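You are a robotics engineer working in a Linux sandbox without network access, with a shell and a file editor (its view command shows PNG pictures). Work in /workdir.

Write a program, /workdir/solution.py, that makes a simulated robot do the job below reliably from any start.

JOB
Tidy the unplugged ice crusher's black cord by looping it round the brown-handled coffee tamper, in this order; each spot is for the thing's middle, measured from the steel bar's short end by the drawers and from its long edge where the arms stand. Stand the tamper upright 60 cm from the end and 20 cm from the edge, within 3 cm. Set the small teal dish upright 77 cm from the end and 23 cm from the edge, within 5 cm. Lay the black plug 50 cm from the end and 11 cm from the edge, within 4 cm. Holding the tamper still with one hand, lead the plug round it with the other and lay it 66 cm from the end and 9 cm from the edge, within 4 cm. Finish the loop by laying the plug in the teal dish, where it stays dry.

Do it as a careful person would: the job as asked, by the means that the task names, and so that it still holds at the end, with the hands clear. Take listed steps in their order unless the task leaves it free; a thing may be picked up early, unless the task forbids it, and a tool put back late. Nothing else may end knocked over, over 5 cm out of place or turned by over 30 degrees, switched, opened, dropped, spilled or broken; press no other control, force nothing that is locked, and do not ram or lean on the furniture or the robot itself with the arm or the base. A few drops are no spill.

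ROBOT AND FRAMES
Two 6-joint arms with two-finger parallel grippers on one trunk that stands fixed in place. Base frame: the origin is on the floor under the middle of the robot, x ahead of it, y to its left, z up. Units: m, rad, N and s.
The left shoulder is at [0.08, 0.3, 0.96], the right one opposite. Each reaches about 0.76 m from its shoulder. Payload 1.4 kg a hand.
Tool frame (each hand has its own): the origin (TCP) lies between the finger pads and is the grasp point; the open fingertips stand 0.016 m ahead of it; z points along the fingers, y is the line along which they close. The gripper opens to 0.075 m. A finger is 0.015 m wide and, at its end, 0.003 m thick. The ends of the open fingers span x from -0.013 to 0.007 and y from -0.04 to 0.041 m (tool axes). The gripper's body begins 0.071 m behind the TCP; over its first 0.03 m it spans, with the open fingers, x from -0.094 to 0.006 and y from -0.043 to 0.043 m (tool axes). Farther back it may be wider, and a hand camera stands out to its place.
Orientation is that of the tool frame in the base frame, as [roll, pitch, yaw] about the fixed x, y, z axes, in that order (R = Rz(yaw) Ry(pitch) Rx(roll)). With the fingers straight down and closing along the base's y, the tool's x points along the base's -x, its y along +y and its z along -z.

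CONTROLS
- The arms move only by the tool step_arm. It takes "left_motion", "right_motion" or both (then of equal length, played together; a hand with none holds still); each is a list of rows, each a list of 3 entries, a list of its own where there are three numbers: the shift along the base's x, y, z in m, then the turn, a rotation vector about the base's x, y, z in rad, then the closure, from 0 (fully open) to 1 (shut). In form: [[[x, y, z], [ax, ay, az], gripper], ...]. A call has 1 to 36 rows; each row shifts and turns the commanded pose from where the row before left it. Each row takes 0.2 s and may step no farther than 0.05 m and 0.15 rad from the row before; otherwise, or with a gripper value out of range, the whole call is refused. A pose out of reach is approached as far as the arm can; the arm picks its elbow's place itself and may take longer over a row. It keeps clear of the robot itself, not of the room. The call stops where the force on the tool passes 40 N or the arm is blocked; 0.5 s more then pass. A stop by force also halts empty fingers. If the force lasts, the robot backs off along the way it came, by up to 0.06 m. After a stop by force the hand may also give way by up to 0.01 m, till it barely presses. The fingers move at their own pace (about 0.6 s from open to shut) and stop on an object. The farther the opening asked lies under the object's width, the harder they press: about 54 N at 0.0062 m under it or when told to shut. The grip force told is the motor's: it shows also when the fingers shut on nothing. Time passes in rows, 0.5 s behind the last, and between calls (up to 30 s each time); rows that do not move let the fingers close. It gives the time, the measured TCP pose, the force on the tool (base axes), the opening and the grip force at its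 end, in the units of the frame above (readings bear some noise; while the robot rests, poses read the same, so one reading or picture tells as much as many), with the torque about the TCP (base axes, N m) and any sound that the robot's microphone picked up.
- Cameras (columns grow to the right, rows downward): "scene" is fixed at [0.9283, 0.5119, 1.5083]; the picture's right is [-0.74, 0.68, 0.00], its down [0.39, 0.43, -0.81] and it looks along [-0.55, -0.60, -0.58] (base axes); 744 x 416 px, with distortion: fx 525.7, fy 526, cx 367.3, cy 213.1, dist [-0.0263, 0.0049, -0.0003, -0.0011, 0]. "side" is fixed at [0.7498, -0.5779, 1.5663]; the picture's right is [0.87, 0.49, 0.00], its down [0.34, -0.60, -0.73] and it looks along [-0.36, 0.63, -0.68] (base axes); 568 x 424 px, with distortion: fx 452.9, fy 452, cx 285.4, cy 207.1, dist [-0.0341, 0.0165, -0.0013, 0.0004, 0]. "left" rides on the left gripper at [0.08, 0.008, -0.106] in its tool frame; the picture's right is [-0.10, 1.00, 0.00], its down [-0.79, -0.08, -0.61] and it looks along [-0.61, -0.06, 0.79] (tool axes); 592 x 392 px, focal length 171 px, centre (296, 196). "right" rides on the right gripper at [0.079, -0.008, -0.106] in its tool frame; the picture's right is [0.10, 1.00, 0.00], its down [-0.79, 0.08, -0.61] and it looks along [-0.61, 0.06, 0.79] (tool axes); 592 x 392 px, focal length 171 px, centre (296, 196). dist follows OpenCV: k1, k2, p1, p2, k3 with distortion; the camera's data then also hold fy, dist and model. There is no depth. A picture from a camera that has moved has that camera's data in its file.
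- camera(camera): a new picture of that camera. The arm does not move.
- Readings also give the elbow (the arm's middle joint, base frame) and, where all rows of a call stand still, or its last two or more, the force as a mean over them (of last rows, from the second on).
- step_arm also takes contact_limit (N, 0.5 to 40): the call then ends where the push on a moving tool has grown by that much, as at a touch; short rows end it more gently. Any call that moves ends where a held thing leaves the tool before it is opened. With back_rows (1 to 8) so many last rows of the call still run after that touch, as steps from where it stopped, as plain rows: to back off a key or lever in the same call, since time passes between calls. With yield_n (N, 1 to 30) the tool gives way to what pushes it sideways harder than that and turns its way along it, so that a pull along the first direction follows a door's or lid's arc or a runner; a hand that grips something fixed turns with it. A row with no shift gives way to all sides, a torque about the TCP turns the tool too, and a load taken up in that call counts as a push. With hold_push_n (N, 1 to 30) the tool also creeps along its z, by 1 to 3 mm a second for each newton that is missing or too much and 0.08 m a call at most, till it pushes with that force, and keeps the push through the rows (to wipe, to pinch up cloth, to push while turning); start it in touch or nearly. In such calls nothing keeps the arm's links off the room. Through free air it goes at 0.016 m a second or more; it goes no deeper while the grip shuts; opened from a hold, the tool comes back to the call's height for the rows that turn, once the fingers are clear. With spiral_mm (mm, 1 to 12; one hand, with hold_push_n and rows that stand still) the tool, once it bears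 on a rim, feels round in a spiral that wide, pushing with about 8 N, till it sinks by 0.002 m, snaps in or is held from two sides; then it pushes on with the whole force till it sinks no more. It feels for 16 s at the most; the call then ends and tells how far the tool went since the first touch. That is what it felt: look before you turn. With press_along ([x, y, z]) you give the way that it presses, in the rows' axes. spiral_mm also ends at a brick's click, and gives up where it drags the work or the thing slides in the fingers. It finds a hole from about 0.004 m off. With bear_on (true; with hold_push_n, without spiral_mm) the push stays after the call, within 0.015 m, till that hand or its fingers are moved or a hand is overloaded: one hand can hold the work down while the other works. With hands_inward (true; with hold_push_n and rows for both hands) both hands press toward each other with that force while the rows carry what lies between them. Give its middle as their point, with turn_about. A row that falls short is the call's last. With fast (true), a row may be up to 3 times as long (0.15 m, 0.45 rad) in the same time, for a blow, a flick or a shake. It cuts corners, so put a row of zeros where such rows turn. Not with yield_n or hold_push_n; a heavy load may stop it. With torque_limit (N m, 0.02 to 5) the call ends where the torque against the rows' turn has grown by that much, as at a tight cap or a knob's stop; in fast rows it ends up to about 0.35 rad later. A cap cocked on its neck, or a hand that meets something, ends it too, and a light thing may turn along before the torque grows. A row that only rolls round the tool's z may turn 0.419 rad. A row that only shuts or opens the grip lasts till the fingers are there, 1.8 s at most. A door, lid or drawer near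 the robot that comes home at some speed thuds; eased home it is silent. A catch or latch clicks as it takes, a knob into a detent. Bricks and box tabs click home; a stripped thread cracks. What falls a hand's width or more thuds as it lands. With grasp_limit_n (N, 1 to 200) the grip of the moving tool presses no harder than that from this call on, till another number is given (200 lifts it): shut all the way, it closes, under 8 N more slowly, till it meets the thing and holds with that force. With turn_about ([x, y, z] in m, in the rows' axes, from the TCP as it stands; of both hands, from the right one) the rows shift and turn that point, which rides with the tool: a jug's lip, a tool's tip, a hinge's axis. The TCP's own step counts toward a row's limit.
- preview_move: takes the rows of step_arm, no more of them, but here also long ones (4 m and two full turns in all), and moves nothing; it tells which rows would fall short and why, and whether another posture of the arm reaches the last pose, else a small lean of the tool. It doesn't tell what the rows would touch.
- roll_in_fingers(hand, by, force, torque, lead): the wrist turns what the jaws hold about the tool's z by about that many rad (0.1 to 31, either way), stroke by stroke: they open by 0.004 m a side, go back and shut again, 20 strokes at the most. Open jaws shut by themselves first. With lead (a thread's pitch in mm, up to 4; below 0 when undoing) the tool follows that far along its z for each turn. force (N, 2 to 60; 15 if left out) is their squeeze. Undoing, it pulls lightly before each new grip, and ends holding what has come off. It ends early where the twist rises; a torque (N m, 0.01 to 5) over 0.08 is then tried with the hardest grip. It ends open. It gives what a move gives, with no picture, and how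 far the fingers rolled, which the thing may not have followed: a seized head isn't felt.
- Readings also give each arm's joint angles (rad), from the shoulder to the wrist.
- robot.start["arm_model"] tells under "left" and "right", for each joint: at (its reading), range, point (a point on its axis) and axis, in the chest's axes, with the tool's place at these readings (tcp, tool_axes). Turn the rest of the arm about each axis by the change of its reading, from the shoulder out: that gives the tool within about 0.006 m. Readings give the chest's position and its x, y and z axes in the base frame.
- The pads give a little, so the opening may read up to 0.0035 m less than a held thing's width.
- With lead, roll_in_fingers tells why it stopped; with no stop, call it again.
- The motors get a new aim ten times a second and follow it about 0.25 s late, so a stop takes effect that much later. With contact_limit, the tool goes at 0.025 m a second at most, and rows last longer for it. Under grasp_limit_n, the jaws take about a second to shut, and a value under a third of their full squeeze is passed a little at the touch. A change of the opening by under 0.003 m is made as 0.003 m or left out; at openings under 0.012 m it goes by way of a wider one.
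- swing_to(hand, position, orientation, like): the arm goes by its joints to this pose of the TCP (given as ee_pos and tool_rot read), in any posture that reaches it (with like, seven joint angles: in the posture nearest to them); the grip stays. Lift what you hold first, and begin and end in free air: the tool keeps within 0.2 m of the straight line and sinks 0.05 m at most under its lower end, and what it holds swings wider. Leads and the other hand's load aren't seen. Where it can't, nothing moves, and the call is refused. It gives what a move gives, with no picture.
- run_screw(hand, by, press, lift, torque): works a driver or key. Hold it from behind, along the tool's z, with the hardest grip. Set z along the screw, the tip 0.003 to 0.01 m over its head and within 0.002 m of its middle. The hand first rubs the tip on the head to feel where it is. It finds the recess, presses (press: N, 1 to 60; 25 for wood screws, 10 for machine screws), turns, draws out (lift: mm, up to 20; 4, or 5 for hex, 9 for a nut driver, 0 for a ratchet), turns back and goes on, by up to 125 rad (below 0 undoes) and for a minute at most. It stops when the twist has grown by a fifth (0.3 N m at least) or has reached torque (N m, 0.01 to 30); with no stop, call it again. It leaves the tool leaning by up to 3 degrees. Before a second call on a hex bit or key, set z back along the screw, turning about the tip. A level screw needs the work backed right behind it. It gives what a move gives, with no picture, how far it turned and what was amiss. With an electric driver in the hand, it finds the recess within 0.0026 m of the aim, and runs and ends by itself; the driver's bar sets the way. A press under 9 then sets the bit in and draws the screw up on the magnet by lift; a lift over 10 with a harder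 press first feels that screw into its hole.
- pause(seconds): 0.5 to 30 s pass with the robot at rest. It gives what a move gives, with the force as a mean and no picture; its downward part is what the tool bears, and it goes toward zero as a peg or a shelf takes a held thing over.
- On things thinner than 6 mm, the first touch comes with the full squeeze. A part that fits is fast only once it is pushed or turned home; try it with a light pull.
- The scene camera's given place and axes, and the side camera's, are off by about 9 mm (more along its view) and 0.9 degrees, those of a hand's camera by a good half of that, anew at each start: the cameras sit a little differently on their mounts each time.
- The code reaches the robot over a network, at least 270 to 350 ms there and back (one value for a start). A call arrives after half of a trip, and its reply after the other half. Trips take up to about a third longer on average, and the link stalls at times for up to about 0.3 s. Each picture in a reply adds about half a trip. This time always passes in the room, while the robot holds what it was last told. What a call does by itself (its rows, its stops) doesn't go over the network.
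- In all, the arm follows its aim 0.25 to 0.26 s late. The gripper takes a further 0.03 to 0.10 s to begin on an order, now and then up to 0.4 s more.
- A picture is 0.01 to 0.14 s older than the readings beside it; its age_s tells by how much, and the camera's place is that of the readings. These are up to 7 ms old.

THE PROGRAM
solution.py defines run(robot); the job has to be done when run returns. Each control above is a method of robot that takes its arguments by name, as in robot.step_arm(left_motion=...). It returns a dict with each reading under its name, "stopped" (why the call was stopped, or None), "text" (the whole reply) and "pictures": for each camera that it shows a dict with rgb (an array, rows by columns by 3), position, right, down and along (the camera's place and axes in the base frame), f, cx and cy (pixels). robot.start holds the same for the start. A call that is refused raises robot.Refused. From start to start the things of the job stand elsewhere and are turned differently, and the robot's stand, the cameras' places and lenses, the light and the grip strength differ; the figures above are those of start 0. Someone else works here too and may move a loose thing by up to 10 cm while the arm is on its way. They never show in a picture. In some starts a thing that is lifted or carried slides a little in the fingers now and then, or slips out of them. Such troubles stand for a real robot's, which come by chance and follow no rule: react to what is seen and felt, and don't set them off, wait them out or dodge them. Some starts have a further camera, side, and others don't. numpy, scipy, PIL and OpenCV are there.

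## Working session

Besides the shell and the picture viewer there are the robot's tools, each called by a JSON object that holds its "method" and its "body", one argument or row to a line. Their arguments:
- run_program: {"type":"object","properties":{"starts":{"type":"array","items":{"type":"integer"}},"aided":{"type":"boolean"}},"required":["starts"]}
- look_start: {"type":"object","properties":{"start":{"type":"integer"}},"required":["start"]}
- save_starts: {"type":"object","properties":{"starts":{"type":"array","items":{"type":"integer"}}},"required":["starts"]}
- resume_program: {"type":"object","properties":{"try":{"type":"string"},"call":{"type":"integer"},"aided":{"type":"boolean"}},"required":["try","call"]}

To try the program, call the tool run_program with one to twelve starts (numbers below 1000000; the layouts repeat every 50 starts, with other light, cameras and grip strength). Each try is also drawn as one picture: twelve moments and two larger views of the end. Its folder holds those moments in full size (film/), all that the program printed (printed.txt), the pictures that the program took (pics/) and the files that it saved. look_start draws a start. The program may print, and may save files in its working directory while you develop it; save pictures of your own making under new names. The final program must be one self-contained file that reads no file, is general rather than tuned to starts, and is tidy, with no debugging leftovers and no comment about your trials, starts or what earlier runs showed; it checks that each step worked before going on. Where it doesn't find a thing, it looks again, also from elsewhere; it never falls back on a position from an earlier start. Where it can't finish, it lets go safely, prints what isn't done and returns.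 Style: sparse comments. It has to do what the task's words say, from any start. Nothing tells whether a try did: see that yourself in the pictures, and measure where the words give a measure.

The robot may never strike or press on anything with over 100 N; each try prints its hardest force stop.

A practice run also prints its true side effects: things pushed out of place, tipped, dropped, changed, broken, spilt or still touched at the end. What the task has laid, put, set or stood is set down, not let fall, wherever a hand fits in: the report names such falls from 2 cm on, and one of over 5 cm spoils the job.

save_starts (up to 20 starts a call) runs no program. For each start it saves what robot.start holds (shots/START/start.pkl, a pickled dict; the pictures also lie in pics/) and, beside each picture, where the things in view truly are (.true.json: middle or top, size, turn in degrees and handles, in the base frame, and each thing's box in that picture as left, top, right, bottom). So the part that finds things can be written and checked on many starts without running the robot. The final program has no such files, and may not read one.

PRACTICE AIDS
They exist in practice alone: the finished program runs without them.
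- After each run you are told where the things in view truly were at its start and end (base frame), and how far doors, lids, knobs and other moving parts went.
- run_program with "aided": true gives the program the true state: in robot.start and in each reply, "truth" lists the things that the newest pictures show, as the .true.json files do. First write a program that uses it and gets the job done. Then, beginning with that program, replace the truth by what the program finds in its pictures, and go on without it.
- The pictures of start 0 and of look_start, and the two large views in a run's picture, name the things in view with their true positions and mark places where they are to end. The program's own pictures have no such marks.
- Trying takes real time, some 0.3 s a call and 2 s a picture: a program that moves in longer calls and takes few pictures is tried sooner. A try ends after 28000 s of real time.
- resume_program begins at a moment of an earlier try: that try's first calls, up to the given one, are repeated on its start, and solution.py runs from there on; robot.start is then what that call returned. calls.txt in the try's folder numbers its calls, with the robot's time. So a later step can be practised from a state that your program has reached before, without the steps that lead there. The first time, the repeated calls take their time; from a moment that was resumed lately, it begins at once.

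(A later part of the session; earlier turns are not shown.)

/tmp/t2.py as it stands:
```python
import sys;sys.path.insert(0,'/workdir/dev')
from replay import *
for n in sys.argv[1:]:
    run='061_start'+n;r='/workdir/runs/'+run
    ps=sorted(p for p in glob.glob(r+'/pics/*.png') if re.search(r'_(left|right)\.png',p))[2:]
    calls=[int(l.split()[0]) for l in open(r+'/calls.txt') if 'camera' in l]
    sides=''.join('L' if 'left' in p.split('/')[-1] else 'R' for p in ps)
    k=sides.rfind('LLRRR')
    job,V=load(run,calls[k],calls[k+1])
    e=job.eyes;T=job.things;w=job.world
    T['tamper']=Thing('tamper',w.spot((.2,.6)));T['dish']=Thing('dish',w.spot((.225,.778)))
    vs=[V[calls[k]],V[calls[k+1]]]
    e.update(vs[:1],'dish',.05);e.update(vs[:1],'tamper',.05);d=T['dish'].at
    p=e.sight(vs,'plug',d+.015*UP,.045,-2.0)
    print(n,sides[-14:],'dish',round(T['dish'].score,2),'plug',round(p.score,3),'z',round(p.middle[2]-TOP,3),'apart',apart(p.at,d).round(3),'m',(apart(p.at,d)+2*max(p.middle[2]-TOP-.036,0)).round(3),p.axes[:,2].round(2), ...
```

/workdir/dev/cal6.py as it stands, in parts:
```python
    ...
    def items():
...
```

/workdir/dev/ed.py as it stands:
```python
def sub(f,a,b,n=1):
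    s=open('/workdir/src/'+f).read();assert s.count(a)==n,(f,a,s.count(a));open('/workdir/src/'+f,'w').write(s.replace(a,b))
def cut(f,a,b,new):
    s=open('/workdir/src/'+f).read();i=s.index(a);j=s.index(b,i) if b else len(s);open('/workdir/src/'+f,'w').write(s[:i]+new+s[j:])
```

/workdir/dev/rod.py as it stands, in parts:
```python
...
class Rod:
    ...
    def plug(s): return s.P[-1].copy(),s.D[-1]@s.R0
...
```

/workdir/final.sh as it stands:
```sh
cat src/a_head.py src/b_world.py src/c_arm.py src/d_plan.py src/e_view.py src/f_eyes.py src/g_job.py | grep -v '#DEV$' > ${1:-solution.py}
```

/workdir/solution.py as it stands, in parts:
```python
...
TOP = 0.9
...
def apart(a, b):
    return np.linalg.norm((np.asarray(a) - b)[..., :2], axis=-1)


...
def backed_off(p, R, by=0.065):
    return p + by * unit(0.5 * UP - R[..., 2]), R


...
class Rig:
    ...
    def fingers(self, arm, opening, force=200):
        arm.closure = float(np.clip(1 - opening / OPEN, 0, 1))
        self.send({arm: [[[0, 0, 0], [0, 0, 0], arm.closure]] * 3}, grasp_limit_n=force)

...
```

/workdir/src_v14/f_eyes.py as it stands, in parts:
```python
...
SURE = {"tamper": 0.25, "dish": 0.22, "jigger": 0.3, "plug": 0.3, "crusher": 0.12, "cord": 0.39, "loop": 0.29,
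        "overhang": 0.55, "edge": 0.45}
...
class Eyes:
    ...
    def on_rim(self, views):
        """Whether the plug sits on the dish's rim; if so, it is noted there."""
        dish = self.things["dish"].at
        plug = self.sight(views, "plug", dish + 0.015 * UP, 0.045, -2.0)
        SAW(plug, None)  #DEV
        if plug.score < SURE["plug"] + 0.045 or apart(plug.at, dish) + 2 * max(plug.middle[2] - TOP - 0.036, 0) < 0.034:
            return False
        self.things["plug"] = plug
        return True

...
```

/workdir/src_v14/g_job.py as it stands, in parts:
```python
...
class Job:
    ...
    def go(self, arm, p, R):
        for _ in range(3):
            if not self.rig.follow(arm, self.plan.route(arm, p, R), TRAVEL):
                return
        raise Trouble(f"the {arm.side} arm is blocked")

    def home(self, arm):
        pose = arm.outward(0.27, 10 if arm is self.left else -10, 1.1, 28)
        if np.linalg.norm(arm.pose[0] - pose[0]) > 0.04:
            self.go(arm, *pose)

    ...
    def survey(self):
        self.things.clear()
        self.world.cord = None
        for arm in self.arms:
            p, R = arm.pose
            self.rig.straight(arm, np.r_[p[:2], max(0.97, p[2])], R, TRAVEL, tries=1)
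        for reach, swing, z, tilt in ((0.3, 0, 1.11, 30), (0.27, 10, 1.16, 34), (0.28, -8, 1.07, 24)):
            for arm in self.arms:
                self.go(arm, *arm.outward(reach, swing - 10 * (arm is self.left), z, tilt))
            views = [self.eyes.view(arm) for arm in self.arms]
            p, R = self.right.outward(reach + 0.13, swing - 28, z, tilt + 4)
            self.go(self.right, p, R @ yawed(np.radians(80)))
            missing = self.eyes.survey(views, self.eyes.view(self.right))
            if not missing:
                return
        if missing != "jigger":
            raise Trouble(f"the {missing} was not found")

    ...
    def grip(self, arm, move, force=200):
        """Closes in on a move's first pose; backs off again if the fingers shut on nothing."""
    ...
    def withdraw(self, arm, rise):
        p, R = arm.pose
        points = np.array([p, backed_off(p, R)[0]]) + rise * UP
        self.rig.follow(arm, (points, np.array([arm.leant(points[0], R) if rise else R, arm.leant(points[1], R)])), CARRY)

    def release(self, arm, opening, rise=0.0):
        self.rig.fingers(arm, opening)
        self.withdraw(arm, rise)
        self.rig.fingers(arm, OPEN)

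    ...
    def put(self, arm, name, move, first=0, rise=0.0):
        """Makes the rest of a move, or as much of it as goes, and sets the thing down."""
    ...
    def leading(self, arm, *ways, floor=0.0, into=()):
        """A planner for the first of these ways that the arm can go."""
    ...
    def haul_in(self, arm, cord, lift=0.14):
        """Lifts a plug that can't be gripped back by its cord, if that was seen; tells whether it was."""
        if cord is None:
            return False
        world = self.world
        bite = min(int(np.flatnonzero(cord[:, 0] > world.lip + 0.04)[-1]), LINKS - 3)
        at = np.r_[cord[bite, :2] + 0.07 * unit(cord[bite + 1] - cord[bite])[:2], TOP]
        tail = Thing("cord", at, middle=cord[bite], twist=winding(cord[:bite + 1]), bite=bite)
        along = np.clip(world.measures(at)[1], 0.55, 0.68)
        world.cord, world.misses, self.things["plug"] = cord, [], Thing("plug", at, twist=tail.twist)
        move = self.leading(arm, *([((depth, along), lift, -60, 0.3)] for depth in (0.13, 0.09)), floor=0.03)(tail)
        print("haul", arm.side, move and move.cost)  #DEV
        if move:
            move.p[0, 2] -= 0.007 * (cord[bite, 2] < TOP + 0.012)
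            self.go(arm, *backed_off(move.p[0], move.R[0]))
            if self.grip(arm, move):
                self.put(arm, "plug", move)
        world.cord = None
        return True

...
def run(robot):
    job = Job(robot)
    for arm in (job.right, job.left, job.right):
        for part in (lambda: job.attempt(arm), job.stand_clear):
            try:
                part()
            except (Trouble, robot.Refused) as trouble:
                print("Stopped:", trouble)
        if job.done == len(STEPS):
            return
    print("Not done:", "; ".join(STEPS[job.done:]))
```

```bash
cd /workdir && sed -i "s/run='061_start'+n/run=('061' if n>'450' else '058')+'_start'+n/" /tmp/t2.py && (timeout 200 python3 /tmp/t2.py 400 401 402 403 404 & timeout 200 python3 /tmp/t2.py 405 407 408 409 466; wait); grep -n "" runs/061_start462/calls.txt | tail -5; ls runs/061_start462
```

```text
405 RLLRRLLLLLLRRR dish 0.39 plug 0.277 z 0.036 apart 0.01 m 0.01 [-0.76  0.65  0.03] filled [np.float64(1.22), np.float64(1.23)]
400 RRLLRRLLLLLRRR dish 0.35 plug 0.252 z 0.035 apart 0.006 m 0.006 [-0.81  0.05  0.58] filled [np.float64(1.36), np.float64(1.16)]
407 LLRRRLLLLLLRRR dish 0.48 plug 0.262 z 0.046 apart 0.001 m 0.02 [0.13 0.15 0.98] filled [np.float64(1.11), np.float64(0.8)]
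401 RRLRRLLLLLLRRR dish 0.44 plug 0.301 z 0.044 apart 0.007 m 0.024 [ 0.46 -0.33  0.82] filled [np.float64(1.55), np.float64(1.19)]
408 LLLLLLLLLLLRRR dish 0.4 plug 0.256 z 0.035 apart 0.025 m 0.025 [-0.85  0.26  0.46] filled [np.float64(1.54), np.float64(1.51)]
402 RRLRRLLLLLLRRR dish 0.34 plug 0.296 z 0.04 apart 0.012 m 0.019 [-0.4   0.35  0.84] filled [np.float64(1.31), np.float64(1.41)]
409 RRLRRLLLLLLRRR dish 0.48 plug 0.37 z 0.03 apart 0.009 m 0.009 [ 0.56 -0.1   0.83] filled [np.float64(0.98), np.float64(1.16)]
403 RRRLRRLLLLLRRR dish 0.51 plug 0.326 z 0.026 apart 0.011 m 0.011 [-0.69  0.42  0.59] filled [np.float64(1.4), np.float64(1.3)]
466 LLLRRLLLRRRLLL dish 0.36 plug 0.34 z 0.042 apart 0.016 m 0.027 [-0.25  0.4  -0.88] filled [np.float64(0.76), np.float64(1.07)]
404 LLLLLLLLLLLRRR dish 0.36 plug 0.239 z 0.042 apart 0.01 m 0.022 [-0.63  0.22  0.75] filled [np.float64(1.35), np.float64(1.03)]
279:279 560.8 s camera
280:280 564.8 s step_arm
281:281 565.2 s camera
282:282 568.6 s step_arm
283:283 572.2 s step_arm
calls.txt
film
film.png
pics
printed.txt
solution.py
```

```bash
cd /workdir && python3 - <<'EOF'
import sys;sys.path.insert(0,'dev')
from ed import *
sub('g_job.py','''        self.rig.fingers(arm, opening)
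        self.withdraw(arm, rise)
''','''        held = arm.width
        self.rig.fingers(arm, opening)
        if rise:
            # Fingers that have met the dish's wall must not stay wedged in it.
            self.rig.fingers(arm, max(arm.width - 0.006, held + 0.004))
        self.withdraw(arm, rise)
''')
sub('f_eyes.py','plug.score < SURE["plug"] + 0.045 or apart(plug.at, dish) + 2 * max(plug.middle[2] - TOP - 0.036, 0) < 0.034','plug.score < SURE["plug"] + 0.025 or apart(plug.at, dish) + 2 * max(plug.middle[2] - TOP - 0.036, 0) < 0.025')
cut('g_job.py','''        move = self.leading(arm, *([((depth, along), lift''','''        world.cord = None
        return True
''','''        ways, mate = [[((depth, along), lift, -60, 0.3)] for depth in (0.13, 0.09)], self.arms[arm is self.left]
        hand, move = arm, self.leading(arm, *ways, floor=0.03)(tail)
        if move is None and mate.closure == 0:
            self.home(arm)
            hand, move = mate, self.leading(mate, *ways, floor=0.03)(tail)
        print("haul", hand.side, move and move.cost)  #DEV
        if move:
            move.p[0, 2] -= 0.007 * (cord[bite, 2] < TOP + 0.012)
            self.go(hand, *backed_off(move.p[0], move.R[0]))
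            if self.grip(hand, move):
                self.put(hand, "plug", move)
            if hand is mate:
                self.home(mate)
''')
sub('g_job.py','for arm in (job.right, job.left, job.right):','for arm in (job.right, job.left, job.right, job.left, job.right):')
EOF
grep -n "^SIDES" src/*.py; sh final.sh; grep -c DEV solution.py; python3 -c "import solution" && diff final_v14.py solution.py
```

```text
src/a_head.py:16:SIDES = ("left", "right")
0
1389c1389
<         if plug.score < SURE["plug"] + 0.045 or apart(plug.at, dish) + 2 * max(plug.middle[2] - TOP - 0.036, 0) < 0.034:
---
>         if plug.score < SURE["plug"] + 0.025 or apart(plug.at, dish) + 2 * max(plug.middle[2] - TOP - 0.036, 0) < 0.025:
1592a1593
>         held = arm.width
1593a1595,1597
>         if rise:
>             # Fingers that have met the dish's wall must not stay wedged in it.
>             self.rig.fingers(arm, max(arm.width - 0.006, held + 0.004))
1672c1676,1680
<         move = self.leading(arm, *([((depth, along), lift, -60, 0.3)] for depth in (0.13, 0.09)), floor=0.03)(tail)
---
>         ways, mate = [[((depth, along), lift, -60, 0.3)] for depth in (0.13, 0.09)], self.arms[arm is self.left]
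>         hand, move = arm, self.leading(arm, *ways, floor=0.03)(tail)
>         if move is None and mate.closure == 0:
>             self.home(arm)
>             hand, move = mate, self.leading(mate, *ways, floor=0.03)(tail)
1675,1677c1683,1687
<             self.go(arm, *backed_off(move.p[0], move.R[0]))
<             if self.grip(arm, move):
<                 self.put(arm, "plug", move)
---
>             self.go(hand, *backed_off(move.p[0], move.R[0]))
>             if self.grip(hand, move):
>                 self.put(hand, "plug", move)
>             if hand is mate:
>                 self.home(mate)
2018c2028
<     for arm in (job.right, job.left, job.right):
---
>     for arm in (job.right, job.left, job.right, job.left, job.right):
```

{"method": "run_program", "body": {
  "starts": [472,473,474,475,476,477,478,479,480,481,482,483]
}}

```text
start 472: the program ran to its end; ended at 460 s after 228 calls; force stops 0; side effects: none; picture: runs/065_start472/film.png
truly, at the start (base frame, m): coffee tamper middle [0.459, 0.005, 0.944], turned 120.0 degrees; steel bar top top [0.73, 0.45, 0.9], turned -90.0 degrees; olive dish middle [0.648, 0.23, 0.918], turned -85.0 degrees; ice crusher plug middle [0.616, -0.217, 0.921], turned -167.0 degrees; copper jigger middle [0.45, -0.4, 0.943], turned 90.0 degrees; teaspoon middle [0.442, -0.275, 0.692], turned -78.0 degrees; spoon drawer middle [0.573, -0.4, 0.722], slid to 0.0 (shut 0.0, open 0.46); juice carton middle [0.462, 0.328, 0.596], turned -89.0 degrees; juice carton middle [0.465, 0.238, 0.596], turned -92.0 degrees; ice crusher cord middle [0.606, -0.09, 0.915]; ice maker flap middle [0.341, 0.665, 0.671], turned to -0.0 degrees (shut 0.0, open 95.0); juice cupboard door middle [0.36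, 0.139, 0.474], turned to 0.0 degrees (shut 0.0, open 105.0)
truly, at the end (base frame, m): coffee tamper middle [0.562, -0.101, 0.944], turned 116.0 degrees; steel bar top top [0.73, 0.45, 0.9], turned -90.0 degrees; olive dish middle [0.58, 0.079, 0.918], turned -99.0 degrees; ice crusher plug middle [0.578, 0.071, 0.927], turned -47.0 degrees; copper jigger middle [0.45, -0.4, 0.943], turned 90.0 degrees; ice crusher cord middle [0.556, -0.095, 0.926]; teaspoon middle [0.442, -0.275, 0.692], turned -78.0 degrees
truly, parts that move: spoon drawer slides from 0 (shut) to 460 (open) mm: 0 at the start, 0 to 0 on the way, 0 at the end; ice maker flap turns from 0 (shut) to 95 (open) degrees: -0 at the start, -0 to -0 on the way, -0 at the end; juice cupboard door turns from 0 (shut) to 105 (open) degrees: 0 at the start, 0 to 0 on the way, 0 at the end; ice crusher hopper drawer slides from 0 (shut) to 170 (open) mm: 0 at the start, 0 to 0 on the way, 0 at the end; napkin drawer slides from 0 (shut) to 460 (open) mm: 0 at the start, 0 to 0 on the way, 0 at the end
Done: stand the tamper; the tamper is 59.3 cm from the end and 20.7 cm from the edge
Done: set the dish; the dish is 77.7 cm from the end and 22.7 cm from the edge
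Done: lay the plug on its first spot; the plug is 48.7 cm from the end and 11.5 cm from the edge
Done: lead it round the tamper; the plug is 65.3 cm from the end and 7.5 cm from the edge
Done: finish the loop; the dish is 77.5 cm from the end and 22.3 cm from the edge

start 473: the program ran to its end; ended at 541 s after 255 calls; force stops 0; side effects: none; picture: runs/065_start473/film.png
truly, at the start (base frame, m): coffee tamper middle [0.47, 0.026, 0.944], turned 72.0 degrees; steel bar top top [0.73, 0.45, 0.9], turned -90.0 degrees; olive dish middle [0.441, 0.285, 0.918], turned 55.0 degrees; ice crusher plug middle [0.527, -0.298, 0.921], turned -145.0 degrees; copper jigger middle [0.45, -0.4, 0.943], turned 90.0 degrees; ice crusher cord middle [0.544, -0.145, 0.914]; spoon drawer middle [0.573, -0.4, 0.722], slid to 0.0 (shut 0.0, open 0.46); ice maker flap middle [0.341, 0.665, 0.671], turned to -0.0 degrees (shut 0.0, open 95.0); juice cupboard door middle [0.36, 0.139, 0.474], turned to 0.0 degrees (shut 0.0, open 105.0)
truly, at the end (base frame, m): coffee tamper middle [0.555, -0.086, 0.944], turned 45.0 degrees; steel bar top top [0.73, 0.45, 0.9], turned -90.0 degrees; olive dish middle [0.583, 0.084, 0.918], turned 63.0 degrees; ice crusher plug middle [0.581, 0.075, 0.925], turned -44.0 degrees; copper jigger middle [0.45, -0.4, 0.943], turned 90.0 degrees; ice crusher cord middle [0.554, -0.099, 0.924]; teaspoon middle [0.442, -0.275, 0.692], turned -78.0 degrees
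truly, parts that move: spoon drawer slides from 0 (shut) to 460 (open) mm: 0 at the start, 0 to 0 on the way, 0 at the end; ice maker flap turns from 0 (shut) to 95 (open) degrees: -0 at the start, -0 to -0 on the way, -0 at the end; juice cupboard door turns from 0 (shut) to 105 (open) degrees: 0 at the start, 0 to 0 on the way, 0 at the end; ice crusher hopper drawer slides from 0 (shut) to 170 (open) mm: 0 at the start, 0 to 0 on the way, 0 at the end; napkin drawer slides from 0 (shut) to 460 (open) mm: 0 at the start, 0 to 0 on the way, 0 at the end
Done: stand the tamper; the tamper is 60.2 cm from the end and 19.8 cm from the edge
Done: set the dish; the dish is 77.3 cm from the end and 22.4 cm from the edge
Done: lay the plug on its first spot; the plug is 51.7 cm from the end and 11.1 cm from the edge
Done: lead it round the tamper; the plug is 66.6 cm from the end and 8.4 cm from the edge
Done: finish the loop; the dish is 77.1 cm from the end and 22.0 cm from the edge

start 474: the program ran to its end; ended at 463 s after 229 calls; force stops 0; side effects: none; picture: runs/065_start474/film.png
truly, at the start (base frame, m): coffee tamper middle [0.542, 0.104, 0.944], turned -78.0 degrees; steel bar top top [0.73, 0.5, 0.9], turned -90.0 degrees; olive dish middle [0.446, 0.305, 0.918], turned -172.0 degrees; ice crusher plug middle [0.582, -0.169, 0.919], turned -59.0 degrees; copper jigger middle [0.45, -0.35, 0.943], turned 90.0 degrees; ice crusher cord middle [0.545, -0.113, 0.915]; spoon drawer middle [0.573, -0.35, 0.722], slid to 0.0 (shut 0.0, open 0.46); juice cupboard door middle [0.36, 0.189, 0.474], turned to 0.0 degrees (shut 0.0, open 105.0)
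truly, at the end (base frame, m): coffee tamper middle [0.552, -0.039, 0.944], turned -69.0 degrees; steel bar top top [0.73, 0.5, 0.9], turned -90.0 degrees; olive dish middle [0.589, 0.139, 0.918], turned -178.0 degrees; ice crusher plug middle [0.587, 0.139, 0.924], turned -55.0 degrees; copper jigger middle [0.45, -0.35, 0.943], turned 90.0 degrees; ice crusher cord middle [0.569, -0.041, 0.933]; teaspoon middle [0.442, -0.225, 0.692], turned -78.0 degrees
truly, parts that move: spoon drawer slides from 0 (shut) to 460 (open) mm: 0 at the start, 0 to 0 on the way, 0 at the end; juice cupboard door turns from 0 (shut) to 105 (open) degrees: 0 at the start, 0 to 0 on the way, 0 at the end; ice crusher hopper drawer slides from 0 (shut) to 170 (open) mm: 0 at the start, 0 to 0 on the way, 0 at the end
Done: stand the tamper; the tamper is 60.3 cm from the end and 20.2 cm from the edge
Done: set the dish; the dish is 78.3 cm from the end and 22.9 cm from the edge
Done: lay the plug on its first spot; the plug is 49.1 cm from the end and 10.9 cm from the edge
Done: lead it round the tamper; the plug is 66.2 cm from the end and 10.0 cm from the edge
Done: finish the loop; the dish is 77.7 cm from the end and 23.5 cm from the edge

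start 475: the program ran to its end; ended at 556 s after 275 calls; force stops 0; side effects: none; picture: runs/065_start475/film.png
truly, at the start (base frame, m): coffee tamper middle [0.463, 0.068, 0.944], turned 17.0 degrees; steel bar top top [0.78, 0.5, 0.9], turned -90.0 degrees; olive dish middle [0.657, 0.283, 0.918], turned 138.0 degrees; ice crusher plug middle [0.564, -0.316, 0.921], turned -113.0 degrees; copper jigger middle [0.5, -0.35, 0.943], turned 90.0 degrees; ice crusher cord middle [0.575, -0.16, 0.915]; spoon drawer middle [0.623, -0.35, 0.722], slid to 0.0 (shut 0.0, open 0.46); juice carton middle [0.515, 0.288, 0.596], turned -92.0 degrees; juice carton middle [0.512, 0.378, 0.596], turned -89.0 degrees; juice carton middle [0.512, 0.171, 0.596], turned -93.0 degrees; juice cupboard door middle [0.41, 0.189, 0.474], turned to 0.0 degrees (shut 0.0, open 105.0)
truly, at the end (base frame, m): coffee tamper middle [0.615, -0.038, 0.944], turned 16.0 degrees; steel bar top top [0.78, 0.5, 0.9], turned -90.0 degrees; olive dish middle [0.628, 0.146, 0.918], turned 140.0 degrees; ice crusher plug middle [0.631, 0.146, 0.927], turned -30.0 degrees; copper jigger middle [0.5, -0.35, 0.943], turned 90.0 degrees; lid middle [0.515, 0.288, 0.711], turned -92.0 degrees
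truly, parts that move: spoon drawer slides from 0 (shut) to 460 (open) mm: 0 at the start, 0 to 0 on the way, 0 at the end; juice cupboard door turns from 0 (shut) to 105 (open) degrees: 0 at the start, 0 to 0 on the way, 0 at the end; ice crusher hopper drawer slides from 0 (shut) to 170 (open) mm: 0 at the start, 0 to 0 on the way, 0 at the end; ice crusher switch turns from 0 (shut) to 44 (open) degrees: -0 at the start, -0 to -0 on the way, -0 at the end; napkin drawer slides from 0 (shut) to 460 (open) mm: 0 at the start, 0 to 0 on the way, 0 at the end
Done: stand the tamper; the tamper is 59.5 cm from the end and 21.1 cm from the edge
Done: set the dish; the dish is 78.0 cm from the end and 22.5 cm from the edge
Done: lay the plug on its first spot; the plug is 49.6 cm from the end and 11.9 cm from the edge
Done: lead it round the tamper; the plug is 65.0 cm from the end and 7.1 cm from the edge
Done: finish the loop; the dish is 78.6 cm from the end and 22.0 cm from the edge

start 476: the program ran to its end; ended at 617 s after 316 calls; force stops 0; side effects: none; picture: runs/065_start476/film.png
truly, at the start (base frame, m): coffee tamper middle [0.508, 0.036, 0.944], turned -167.0 degrees; steel bar top top [0.73, 0.45, 0.9], turned -90.0 degrees; olive dish middle [0.532, 0.235, 0.918], turned 123.0 degrees; ice crusher plug middle [0.543, -0.213, 0.921], turned 156.0 degrees; copper jigger middle [0.45, -0.4, 0.943], turned 90.0 degrees; spoon drawer middle [0.573, -0.4, 0.722], slid to 0.0 (shut 0.0, open 0.46); juice carton middle [0.462, 0.328, 0.596], turned -89.0 degrees; juice carton middle [0.465, 0.238, 0.596], turned -92.0 degrees; ice crusher cord middle [0.602, -0.086, 0.914]; juice carton middle [0.462, 0.121, 0.596], turned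 -93.0 degrees; ice maker flap middle [0.341, 0.665, 0.671], turned to -0.0 degrees (shut 0.0, open 95.0); juice cupboard door middle [0.36, 0.139, 0.474], turned to 0.0 degrees (shut 0.0, open 105.0)
truly, at the end (base frame, m): coffee tamper middle [0.56, -0.101, 0.944], turned 160.0 degrees; steel bar top top [0.73, 0.45, 0.9], turned -90.0 degrees; olive dish middle [0.582, 0.082, 0.918], turned 128.0 degrees; ice crusher plug middle [0.57, 0.08, 0.926], turned -57.0 degrees; copper jigger middle [0.45, -0.4, 0.943], turned 90.0 degrees; ice crusher cord middle [0.56, -0.09, 0.934]; teaspoon middle [0.442, -0.275, 0.692], turned -78.0 degrees
truly, parts that move: spoon drawer slides from 0 (shut) to 460 (open) mm: 0 at the start, 0 to 0 on the way, 0 at the end; ice maker flap turns from 0 (shut) to 95 (open) degrees: -0 at the start, -0 to -0 on the way, -0 at the end; juice cupboard door turns from 0 (shut) to 105 (open) degrees: 0 at the start, 0 to 0 on the way, 0 at the end; ice crusher hopper drawer slides from 0 (shut) to 170 (open) mm: 0 at the start, 0 to 0 on the way, 0 at the end; napkin drawer slides from 0 (shut) to 460 (open) mm: 0 at the start, 0 to 0 on the way, 0 at the end
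Done: stand the tamper; the tamper is 59.3 cm from the end and 20.8 cm from the edge
Done: set the dish; the dish is 78.1 cm from the end and 23.0 cm from the edge
Done: lay the plug on its first spot; the plug is 50.3 cm from the end and 11.2 cm from the edge
Done: lead it round the tamper; the plug is 65.7 cm from the end and 8.0 cm from the edge
Done: finish the loop; the dish is 77.9 cm from the end and 22.6 cm from the edge

start 477: the program ran to its end; ended at 687 s after 324 calls; force stops 0; side effects: none; picture: runs/065_start477/film.png
truly, at the start (base frame, m): coffee tamper middle [0.447, -0.037, 0.944], turned -113.0 degrees; steel bar top top [0.73, 0.4, 0.9], turned -90.0 degrees; olive dish middle [0.488, 0.249, 0.918], turned -150.0 degrees; ice crusher plug middle [0.663, -0.346, 0.919], turned 46.0 degrees; copper jigger middle [0.45, -0.45, 0.943], turned 90.0 degrees; lid middle [0.462, 0.278, 0.711], turned -89.0 degrees; ice crusher cord middle [0.639, -0.324, 0.917]; juice carton middle [0.462, 0.278, 0.596], turned -89.0 degrees; spoon drawer middle [0.573, -0.45, 0.722], slid to 0.0 (shut 0.0, open 0.46); juice carton middle [0.465, 0.188, 0.596], turned -92.0 degrees; ice maker flap middle [0.341, 0.615, 0.671], turned to -0.0 degrees (shut 0.0, open 95.0); juice carton middle [0.462, 0.071, 0.596], turned -93.0 degrees
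truly, at the end (base frame, m): coffee tamper middle [0.55, -0.137, 0.944], turned -127.0 degrees; steel bar top top [0.73, 0.4, 0.9], turned -90.0 degrees; olive dish middle [0.588, 0.041, 0.918], turned -153.0 degrees; ice crusher plug middle [0.59, 0.047, 0.927], turned 10.0 degrees; copper jigger middle [0.45, -0.45, 0.943], turned 90.0 degrees; ice crusher cord middle [0.568, -0.127, 0.924]; teaspoon middle [0.442, -0.325, 0.692], turned -78.0 degrees
truly, parts that move: spoon drawer slides from 0 (shut) to 460 (open) mm: 0 at the start, 0 to 0 on the way, 0 at the end; ice maker flap turns from 0 (shut) to 95 (open) degrees: -0 at the start, -0 to -0 on the way, -0 at the end; ice crusher hopper drawer slides from 0 (shut) to 170 (open) mm: 0 at the start, 0 to 0 on the way, 0 at the end
Done: stand the tamper; the tamper is 59.7 cm from the end and 20.5 cm from the edge
Done: set the dish; the dish is 77.6 cm from the end and 23.0 cm from the edge
Done: lay the plug on its first spot; the plug is 50.0 cm from the end and 10.8 cm from the edge
Done: lead it round the tamper; the plug is 66.2 cm from the end and 7.8 cm from the edge
Done: finish the loop; the dish is 78.0 cm from the end and 22.9 cm from the edge

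start 478: the program ran to its end; ended at 436 s after 234 calls; force stops 0; side effects: none; picture: runs/065_start478/film.png
truly, at the start (base frame, m): coffee tamper middle [0.459, 0.102, 0.944], turned -10.0 degrees; steel bar top top [0.78, 0.45, 0.9], turned -90.0 degrees; olive dish middle [0.482, 0.238, 0.918], turned -48.0 degrees; ice crusher plug middle [0.665, -0.306, 0.92], turned 12.0 degrees; copper jigger middle [0.5, -0.4, 0.943], turned 90.0 degrees; juice carton middle [0.512, 0.328, 0.596], turned -89.0 degrees; juice carton middle [0.515, 0.238, 0.596], turned -92.0 degrees; spoon drawer middle [0.623, -0.4, 0.722], slid to 0.0 (shut 0.0, open 0.46); juice carton middle [0.512, 0.121, 0.596], turned -93.0 degrees; ice crusher cord middle [0.734, -0.293, 0.909]; ice maker flap middle [0.391, 0.665, 0.671], turned to -0.0 degrees (shut 0.0, open 95.0)
truly, at the end (base frame, m): coffee tamper middle [0.605, -0.093, 0.944], turned -39.0 degrees; steel bar top top [0.78, 0.45, 0.9], turned -90.0 degrees; olive dish middle [0.626, 0.094, 0.918], turned -38.0 degrees; ice crusher plug middle [0.634, 0.092, 0.928], turned 7.0 degrees; copper jigger middle [0.5, -0.4, 0.943], turned 90.0 degrees; ice crusher cord middle [0.616, -0.081, 0.918]; lid middle [0.515, 0.238, 0.711], turned -92.0 degrees
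truly, parts that move: spoon drawer slides from 0 (shut) to 460 (open) mm: 0 at the start, 0 to 0 on the way, 0 at the end; ice maker flap turns from 0 (shut) to 95 (open) degrees: -0 at the start, -0 to -0 on the way, -0 at the end; ice crusher hopper drawer slides from 0 (shut) to 170 (open) mm: 0 at the start, 0 to 0 on the way, 0 at the end; napkin drawer slides from 0 (shut) to 460 (open) mm: 0 at the start, 0 to 0 on the way, 0 at the end
Done: stand the tamper; the tamper is 59.8 cm from the end and 20.0 cm from the edge
Done: set the dish; the dish is 78.1 cm from the end and 22.0 cm from the edge
Done: lay the plug on its first spot; the plug is 49.4 cm from the end and 11.3 cm from the edge
Done: lead it round the tamper; the plug is 66.6 cm from the end and 9.2 cm from the edge
Done: finish the loop; the dish is 78.3 cm from the end and 22.0 cm from the edge

start 479: the program ran to its end; ended at 702 s after 317 calls; force stops 0; side effects: none; picture: runs/065_start479/film.png
truly, at the start (base frame, m): coffee tamper middle [0.456, -0.019, 0.944], turned -100.0 degrees; steel bar top top [0.73, 0.45, 0.9], turned -90.0 degrees; olive dish middle [0.618, 0.289, 0.918], turned 30.0 degrees; ice crusher plug middle [0.6, -0.316, 0.921], turned 123.0 degrees; copper jigger middle [0.45, -0.4, 0.943], turned 90.0 degrees; spoon drawer middle [0.573, -0.4, 0.722], slid to 0.0 (shut 0.0, open 0.46); juice carton middle [0.462, 0.328, 0.596], turned -89.0 degrees; juice carton middle [0.465, 0.238, 0.596], turned -92.0 degrees; ice crusher cord middle [0.657, -0.192, 0.962]; juice carton middle [0.462, 0.121, 0.596], turned -93.0 degrees; ice maker flap middle [0.341, 0.665, 0.671], turned to -0.0 degrees (shut 0.0, open 95.0); juice cupboard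 door middle [0.36, 0.139, 0.474], turned to 0.0 degrees (shut 0.0, open 105.0)
truly, at the end (base frame, m): coffee tamper middle [0.567, -0.09, 0.944], turned -94.0 degrees; steel bar top top [0.73, 0.45, 0.9], turned -90.0 degrees; olive dish middle [0.618, 0.061, 0.918], turned 18.0 degrees; ice crusher plug middle [0.609, 0.056, 0.926], turned -53.0 degrees; copper jigger middle [0.45, -0.4, 0.943], turned 90.0 degrees; ice crusher cord middle [0.572, -0.066, 0.966]; teaspoon middle [0.442, -0.275, 0.692], turned -78.0 degrees
truly, parts that move: spoon drawer slides from 0 (shut) to 460 (open) mm: 0 at the start, 0 to 0 on the way, 0 at the end; ice maker flap turns from 0 (shut) to 95 (open) degrees: -0 at the start, -0 to -0 on the way, -0 at the end; juice cupboard door turns from 0 (shut) to 105 (open) degrees: 0 at the start, 0 to 0 on the way, 0 at the end; ice crusher hopper drawer slides from 0 (shut) to 170 (open) mm: 0 at the start, 0 to 0 on the way, 0 at the end
Done: stand the tamper; the tamper is 59.2 cm from the end and 21.0 cm from the edge
Done: set the dish; the dish is 77.4 cm from the end and 23.1 cm from the edge
Done: lay the plug on its first spot; the plug is 48.5 cm from the end and 10.4 cm from the edge
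Done: lead it round the tamper; the plug is 66.9 cm from the end and 9.9 cm from the edge
Done: finish the loop; the dish is 75.5 cm from the end and 25.7 cm from the edge

start 480: the program ran to its end; ended at 479 s after 231 calls; force stops 0; side effects: none; picture: runs/065_start480/film.png
truly, at the start (base frame, m): coffee tamper middle [0.489, -0.038, 0.944], turned -146.0 degrees; steel bar top top [0.73, 0.45, 0.9], turned -90.0 degrees; olive dish middle [0.571, 0.212, 0.918], turned 79.0 degrees; ice crusher plug middle [0.546, -0.218, 0.919], turned -33.0 degrees; copper jigger middle [0.45, -0.4, 0.943], turned 90.0 degrees; ice crusher cord middle [0.536, -0.179, 0.912]; spoon drawer middle [0.573, -0.4, 0.722], slid to 0.0 (shut 0.0, open 0.46); juice carton middle [0.462, 0.328, 0.596], turned -89.0 degrees; juice carton middle [0.465, 0.238, 0.596], turned -92.0 degrees; juice carton middle [0.462, 0.121, 0.596], turned -93.0 degrees; ice maker flap middle [0.341, 0.665, 0.671], turned to -0.0 degrees (shut 0.0, open 95.0); juice cupboard door middle [0.36, 0.139, 0.474], turned to 0.0 degrees (shut 0.0, open 105.0)
truly, at the end (base frame, m): coffee tamper middle [0.561, -0.091, 0.944], turned -145.0 degrees; steel bar top top [0.73, 0.45, 0.9], turned -90.0 degrees; olive dish middle [0.584, 0.088, 0.918], turned 81.0 degrees; ice crusher plug middle [0.588, 0.089, 0.931], turned -176.0 degrees; copper jigger middle [0.45, -0.4, 0.943], turned 90.0 degrees; ice crusher cord middle [0.571, -0.094, 0.921]; teaspoon middle [0.442, -0.275, 0.692], turned -78.0 degrees
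truly, parts that move: spoon drawer slides from 0 (shut) to 460 (open) mm: 0 at the start, 0 to 0 on the way, 0 at the end; ice maker flap turns from 0 (shut) to 95 (open) degrees: -0 at the start, -0 to -0 on the way, -0 at the end; juice cupboard door turns from 0 (shut) to 105 (open) degrees: 0 at the start, 0 to 0 on the way, 0 at the end; ice crusher hopper drawer slides from 0 (shut) to 170 (open) mm: 0 at the start, 0 to 0 on the way, 0 at the end; ice crusher switch turns from 0 (shut) to 44 (open) degrees: -0 at the start, -0 to -0 on the way, -0 at the end
Done: stand the tamper; the tamper is 59.9 cm from the end and 20.4 cm from the edge
Done: set the dish; the dish is 78.2 cm from the end and 22.6 cm from the edge
Done: lay the plug on its first spot; the plug is 49.4 cm from the end and 11.5 cm from the edge
Done: lead it round the tamper; the plug is 67.2 cm from the end and 9.7 cm from the edge
Done: finish the loop; the dish is 78.2 cm from the end and 23.2 cm from the edge

start 481: the program ran to its end; ended at 668 s after 329 calls; force stops 0; side effects: none; picture: runs/065_start481/film.png
truly, at the start (base frame, m): coffee tamper middle [0.533, 0.015, 0.944], turned 73.0 degrees; steel bar top top [0.78, 0.5, 0.9], turned -90.0 degrees; olive dish middle [0.513, 0.263, 0.918], turned 63.0 degrees; ice crusher plug middle [0.688, -0.127, 0.921], turned -91.0 degrees; copper jigger middle [0.5, -0.35, 0.943], turned 90.0 degrees; spoon drawer middle [0.623, -0.35, 0.722], slid to 0.0 (shut 0.0, open 0.46); juice carton middle [0.512, 0.378, 0.596], turned -89.0 degrees; ice crusher cord middle [0.62, -0.066, 0.914]; juice cupboard door middle [0.41, 0.189, 0.474], turned to 0.0 degrees (shut 0.0, open 105.0)
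truly, at the end (base frame, m): coffee tamper middle [0.609, -0.044, 0.944], turned 12.0 degrees; steel bar top top [0.78, 0.5, 0.9], turned -90.0 degrees; olive dish middle [0.632, 0.137, 0.918], turned 71.0 degrees; ice crusher plug middle [0.633, 0.136, 0.927], turned -32.0 degrees; copper jigger middle [0.5, -0.35, 0.943], turned 90.0 degrees; lid middle [0.515, 0.288, 0.711], turned -92.0 degrees; ice crusher cord middle [0.619, -0.041, 0.941]
truly, parts that move: spoon drawer slides from 0 (shut) to 460 (open) mm: 0 at the start, 0 to 0 on the way, 0 at the end; juice cupboard door turns from 0 (shut) to 105 (open) degrees: 0 at the start, 0 to 0 on the way, 0 at the end; ice crusher hopper drawer slides from 0 (shut) to 170 (open) mm: 0 at the start, 0 to 0 on the way, 0 at the end; napkin drawer slides from 0 (shut) to 460 (open) mm: 0 at the start, 0 to 0 on the way, 0 at the end
Done: stand the tamper; the tamper is 59.9 cm from the end and 20.5 cm from the edge
Done: set the dish; the dish is 78.2 cm from the end and 23.4 cm from the edge
Done: lay the plug on its first spot; the plug is 49.1 cm from the end and 11.7 cm from the edge
Done: lead it round the tamper; the plug is 65.6 cm from the end and 7.0 cm from the edge
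Done: finish the loop; the dish is 78.1 cm from the end and 23.2 cm from the edge

start 482: the program ran to its end; ended at 432 s after 228 calls; force stops 0; side effects: none; picture: runs/065_start482/film.png
truly, at the start (base frame, m): coffee tamper middle [0.503, 0.102, 0.944], turned -140.0 degrees; steel bar top top [0.78, 0.45, 0.9], turned -90.0 degrees; olive dish middle [0.512, 0.258, 0.918], turned 120.0 degrees; ice crusher plug middle [0.635, -0.26, 0.92], turned -96.0 degrees; copper jigger middle [0.5, -0.4, 0.943], turned 90.0 degrees; ice crusher cord middle [0.598, -0.159, 0.914]; juice carton middle [0.512, 0.328, 0.596], turned -89.0 degrees; juice carton middle [0.515, 0.238, 0.596], turned -92.0 degrees; spoon drawer middle [0.623, -0.4, 0.722], slid to 0.0 (shut 0.0, open 0.46); juice carton middle [0.512, 0.121, 0.596], turned -93.0 degrees; ice maker flap middle [0.391, 0.665, 0.671], turned to -0.0 degrees (shut 0.0, open 95.0)
truly, at the end (base frame, m): coffee tamper middle [0.609, -0.097, 0.944], turned 179.0 degrees; steel bar top top [0.78, 0.45, 0.9], turned -90.0 degrees; olive dish middle [0.632, 0.08, 0.918], turned 109.0 degrees; ice crusher plug middle [0.633, 0.077, 0.927], turned -3.0 degrees; copper jigger middle [0.5, -0.4, 0.943], turned 90.0 degrees; ice crusher cord middle [0.62, -0.091, 0.926]; lid middle [0.515, 0.238, 0.711], turned -92.0 degrees
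truly, parts that move: spoon drawer slides from 0 (shut) to 460 (open) mm: 0 at the start, 0 to 0 on the way, 0 at the end; ice maker flap turns from 0 (shut) to 95 (open) degrees: -0 at the start, -0 to -0 on the way, -0 at the end; ice crusher hopper drawer slides from 0 (shut) to 170 (open) mm: 0 at the start, 0 to 0 on the way, 0 at the end
Done: stand the tamper; the tamper is 59.4 cm from the end and 20.6 cm from the edge
Done: set the dish; the dish is 77.4 cm from the end and 22.5 cm from the edge
Done: lay the plug on its first spot; the plug is 49.3 cm from the end and 11.2 cm from the edge
Done: lead it round the tamper; the plug is 66.5 cm from the end and 7.7 cm from the edge
Done: finish the loop; the dish is 77.2 cm from the end and 22.4 cm from the edge

start 483: the program ran to its end; ended at 478 s after 237 calls; force stops 0; side effects: none; picture: runs/065_start483/film.png
truly, at the start (base frame, m): coffee tamper middle [0.461, 0.027, 0.944], turned 164.0 degrees; steel bar top top [0.78, 0.45, 0.9], turned -90.0 degrees; olive dish middle [0.544, 0.268, 0.918], turned 9.0 degrees; ice crusher plug middle [0.529, -0.307, 0.921], turned -132.0 degrees; copper jigger middle [0.5, -0.4, 0.943], turned 90.0 degrees; ice crusher cord middle [0.571, -0.16, 0.914]; spoon drawer middle [0.623, -0.4, 0.722], slid to 0.0 (shut 0.0, open 0.46); ice maker flap middle [0.391, 0.665, 0.671], turned to -0.0 degrees (shut 0.0, open 95.0)
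truly, at the end (base frame, m): coffee tamper middle [0.607, -0.09, 0.944], turned 127.0 degrees; steel bar top top [0.78, 0.45, 0.9], turned -90.0 degrees; olive dish middle [0.628, 0.082, 0.918], turned 13.0 degrees; ice crusher plug middle [0.633, 0.074, 0.925], turned -48.0 degrees; copper jigger middle [0.5, -0.4, 0.943], turned 90.0 degrees; ice crusher cord middle [0.603, -0.096, 0.922]; lid middle [0.515, 0.238, 0.711], turned -92.0 degrees
truly, parts that move: spoon drawer slides from 0 (shut) to 460 (open) mm: 0 at the start, 0 to 0 on the way, 0 at the end; ice maker flap turns from 0 (shut) to 95 (open) degrees: -0 at the start, -0 to -0 on the way, -0 at the end; ice crusher hopper drawer slides from 0 (shut) to 170 (open) mm: 0 at the start, 0 to 0 on the way, 0 at the end; ice crusher switch turns from 0 (shut) to 44 (open) degrees: -0 at the start, -0 to -0 on the way, -0 at the end; napkin drawer slides from 0 (shut) to 460 (open) mm: 0 at the start, 0 to 0 on the way, 0 at the end
Done: stand the tamper; the tamper is 60.2 cm from the end and 20.4 cm from the edge
Done: set the dish; the dish is 78.0 cm from the end and 23.2 cm from the edge
Done: lay the plug on its first spot; the plug is 52.1 cm from the end and 10.1 cm from the edge
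Done: lead it round the tamper; the plug is 66.9 cm from the end and 8.3 cm from the edge
Done: finish the loop; the dish is 77.1 cm from the end and 21.8 cm from the edge
```

```bash
cd /workdir && python3 - <<'EOF'
import numpy as np
D={472:((.73,.45),(.562,-.101),(.58,.079),(.578,.071,.927)),473:((.73,.45),(.555,-.086),(.583,.084),(.581,.075,.925)),
474:((.73,.5),(.552,-.039),(.589,.139),(.587,.139,.924)),475:((.78,.5),(.615,-.038),(.628,.146),(.631,.146,.927)),
476:((.73,.45),(.56,-.101),(.582,.082),(.57,.08,.926)),477:((.73,.4),(.55,-.137),(.588,.041),(.59,.047,.927)),
478:((.78,.45),(.605,-.093),(.626,.094),(.634,.092,.928)),479:((.73,.45),(.567,-.09),(.618,.061),(.609,.056,.926)),
480:((.73,.45),(.561,-.091),(.584,.088),(.588,.089,.931)),481:((.78,.5),(.609,-.044),(.632,.137),(.633,.136,.927)),
482:((.78,.45),(.609,-.097),(.632,.08),(.633,.077,.927)),483:((.78,.45),(.607,-.09),(.628,.082),(.633,.074,.925))}
for k,(b,t,d,p) in D.items():
    o=np.array(b)+(-.375,-1.143)
    print(k,'tamper err',round(1000*np.linalg.norm(np.array(t)-o-(.2,.6))),'dish err',round(1000*np.linalg.norm(np.array(d)-o-(.23,.77))),'plug-dish',round(1000*np.linalg.norm(np.array(p[:2])-d)),p[2])
EOF
cat dev/ends.py; python3 dev/ends.py '065_start*'; python3 -c "
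from PIL import Image;print(Image.open('/workdir/view/m.png').size)"; ls runs/065_start479/film
```

```text
472 tamper err 11 dish err 5 plug-dish 8 0.927
473 tamper err 7 dish err 7 plug-dish 9 0.925
474 tamper err 5 dish err 13 plug-dish 2 0.924
475 tamper err 11 dish err 20 plug-dish 3 0.927
476 tamper err 9 dish err 6 plug-dish 12 0.926
477 tamper err 8 dish err 14 plug-dish 6 0.927
478 tamper err 0 dish err 19 plug-dish 8 0.928
479 tamper err 12 dish err 37 plug-dish 10 0.926
480 tamper err 6 dish err 11 plug-dish 4 0.931
481 tamper err 4 dish err 10 plug-dish 1 0.927
482 tamper err 6 dish err 4 plug-dish 3 0.927
483 tamper err 4 dish err 9 plug-dish 9 0.925
import sys,glob,json,re
from PIL import Image, ImageDraw
import numpy as np, cv2
runs=sorted(sum([glob.glob('runs/'+a) for a in sys.argv[1:]],[]))
S=220;K=3
n=len(runs);cols=2
im=Image.new('RGB',(S*K*cols,S*((n+cols-1)//cols)))
BAR={0:(.83,.45),1:(.68,.4),2:(.68,.4),3:(.78,.5),4:(.78,.4),5:(.78,.45),6:(.73,.45),7:(.73,.4),8:(.78,.5),9:(.73,.45)}
for i,r in enumerate(runs):
    ps=sorted(p for p in glob.glob(r+'/pics/*.png') if re.search(r'_(left|right)\.png',p))[-K:]
    js=[json.load(open(p[:-4]+'.json')) for p in ps]
    L=int(r.split('start')[-1])%50
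    bar=json.load(open('dev/bars.json')).get(str(L))
    at=np.array([bar[0]-.375+.21,bar[1]-1.143+.64,.93])
    for k,(p,j) in enumerate(zip(ps,js)):
        a=np.asarray(Image.open(p).convert('RGB'))
        o=np.array(j['position']);A=np.array([j['right'],j['down'],j['along']])
        z=at-o;d=np.linalg.norm(z);z/=d;x=np.cross(z,[1,0,0]);x/=np.linalg.norm(x);y=np.cross(z,x)
        g=np.linspace(-.2,.2,S)/d
        rays=(z+g[None,:,None]*x+g[:,None,None]*y)@A.T
        m=(rays[...,:2]/np.maximum(rays[...,2:],.02)*j['f']+[j['cx'],j['cy']]).astype('float32')
        b=cv2.remap(a,m,None,cv2.INTER_CUBIC)/255.
        gm=np.log(.55)/np.log(np.clip(np.median(b),.05,.9))
        b=Image.fromarray((b**gm*255).astype('uint8'))
        ImageDraw.Draw(b).text((4,4),r.split('_')[-1],fill=(0,0,255))
        im.paste(b,(S*(K*(i%cols)+k),S*(i//cols)))
im.save('view/m.png')
(1320, 1320)
00_0s.png
01_27s.png
02_71s.png
03_94s.png
04_118s.png
05_153s.png
06_224s.png
07_278s.png
08_346s.png
09_446s.png
10_617s.png
11_702s.png
```

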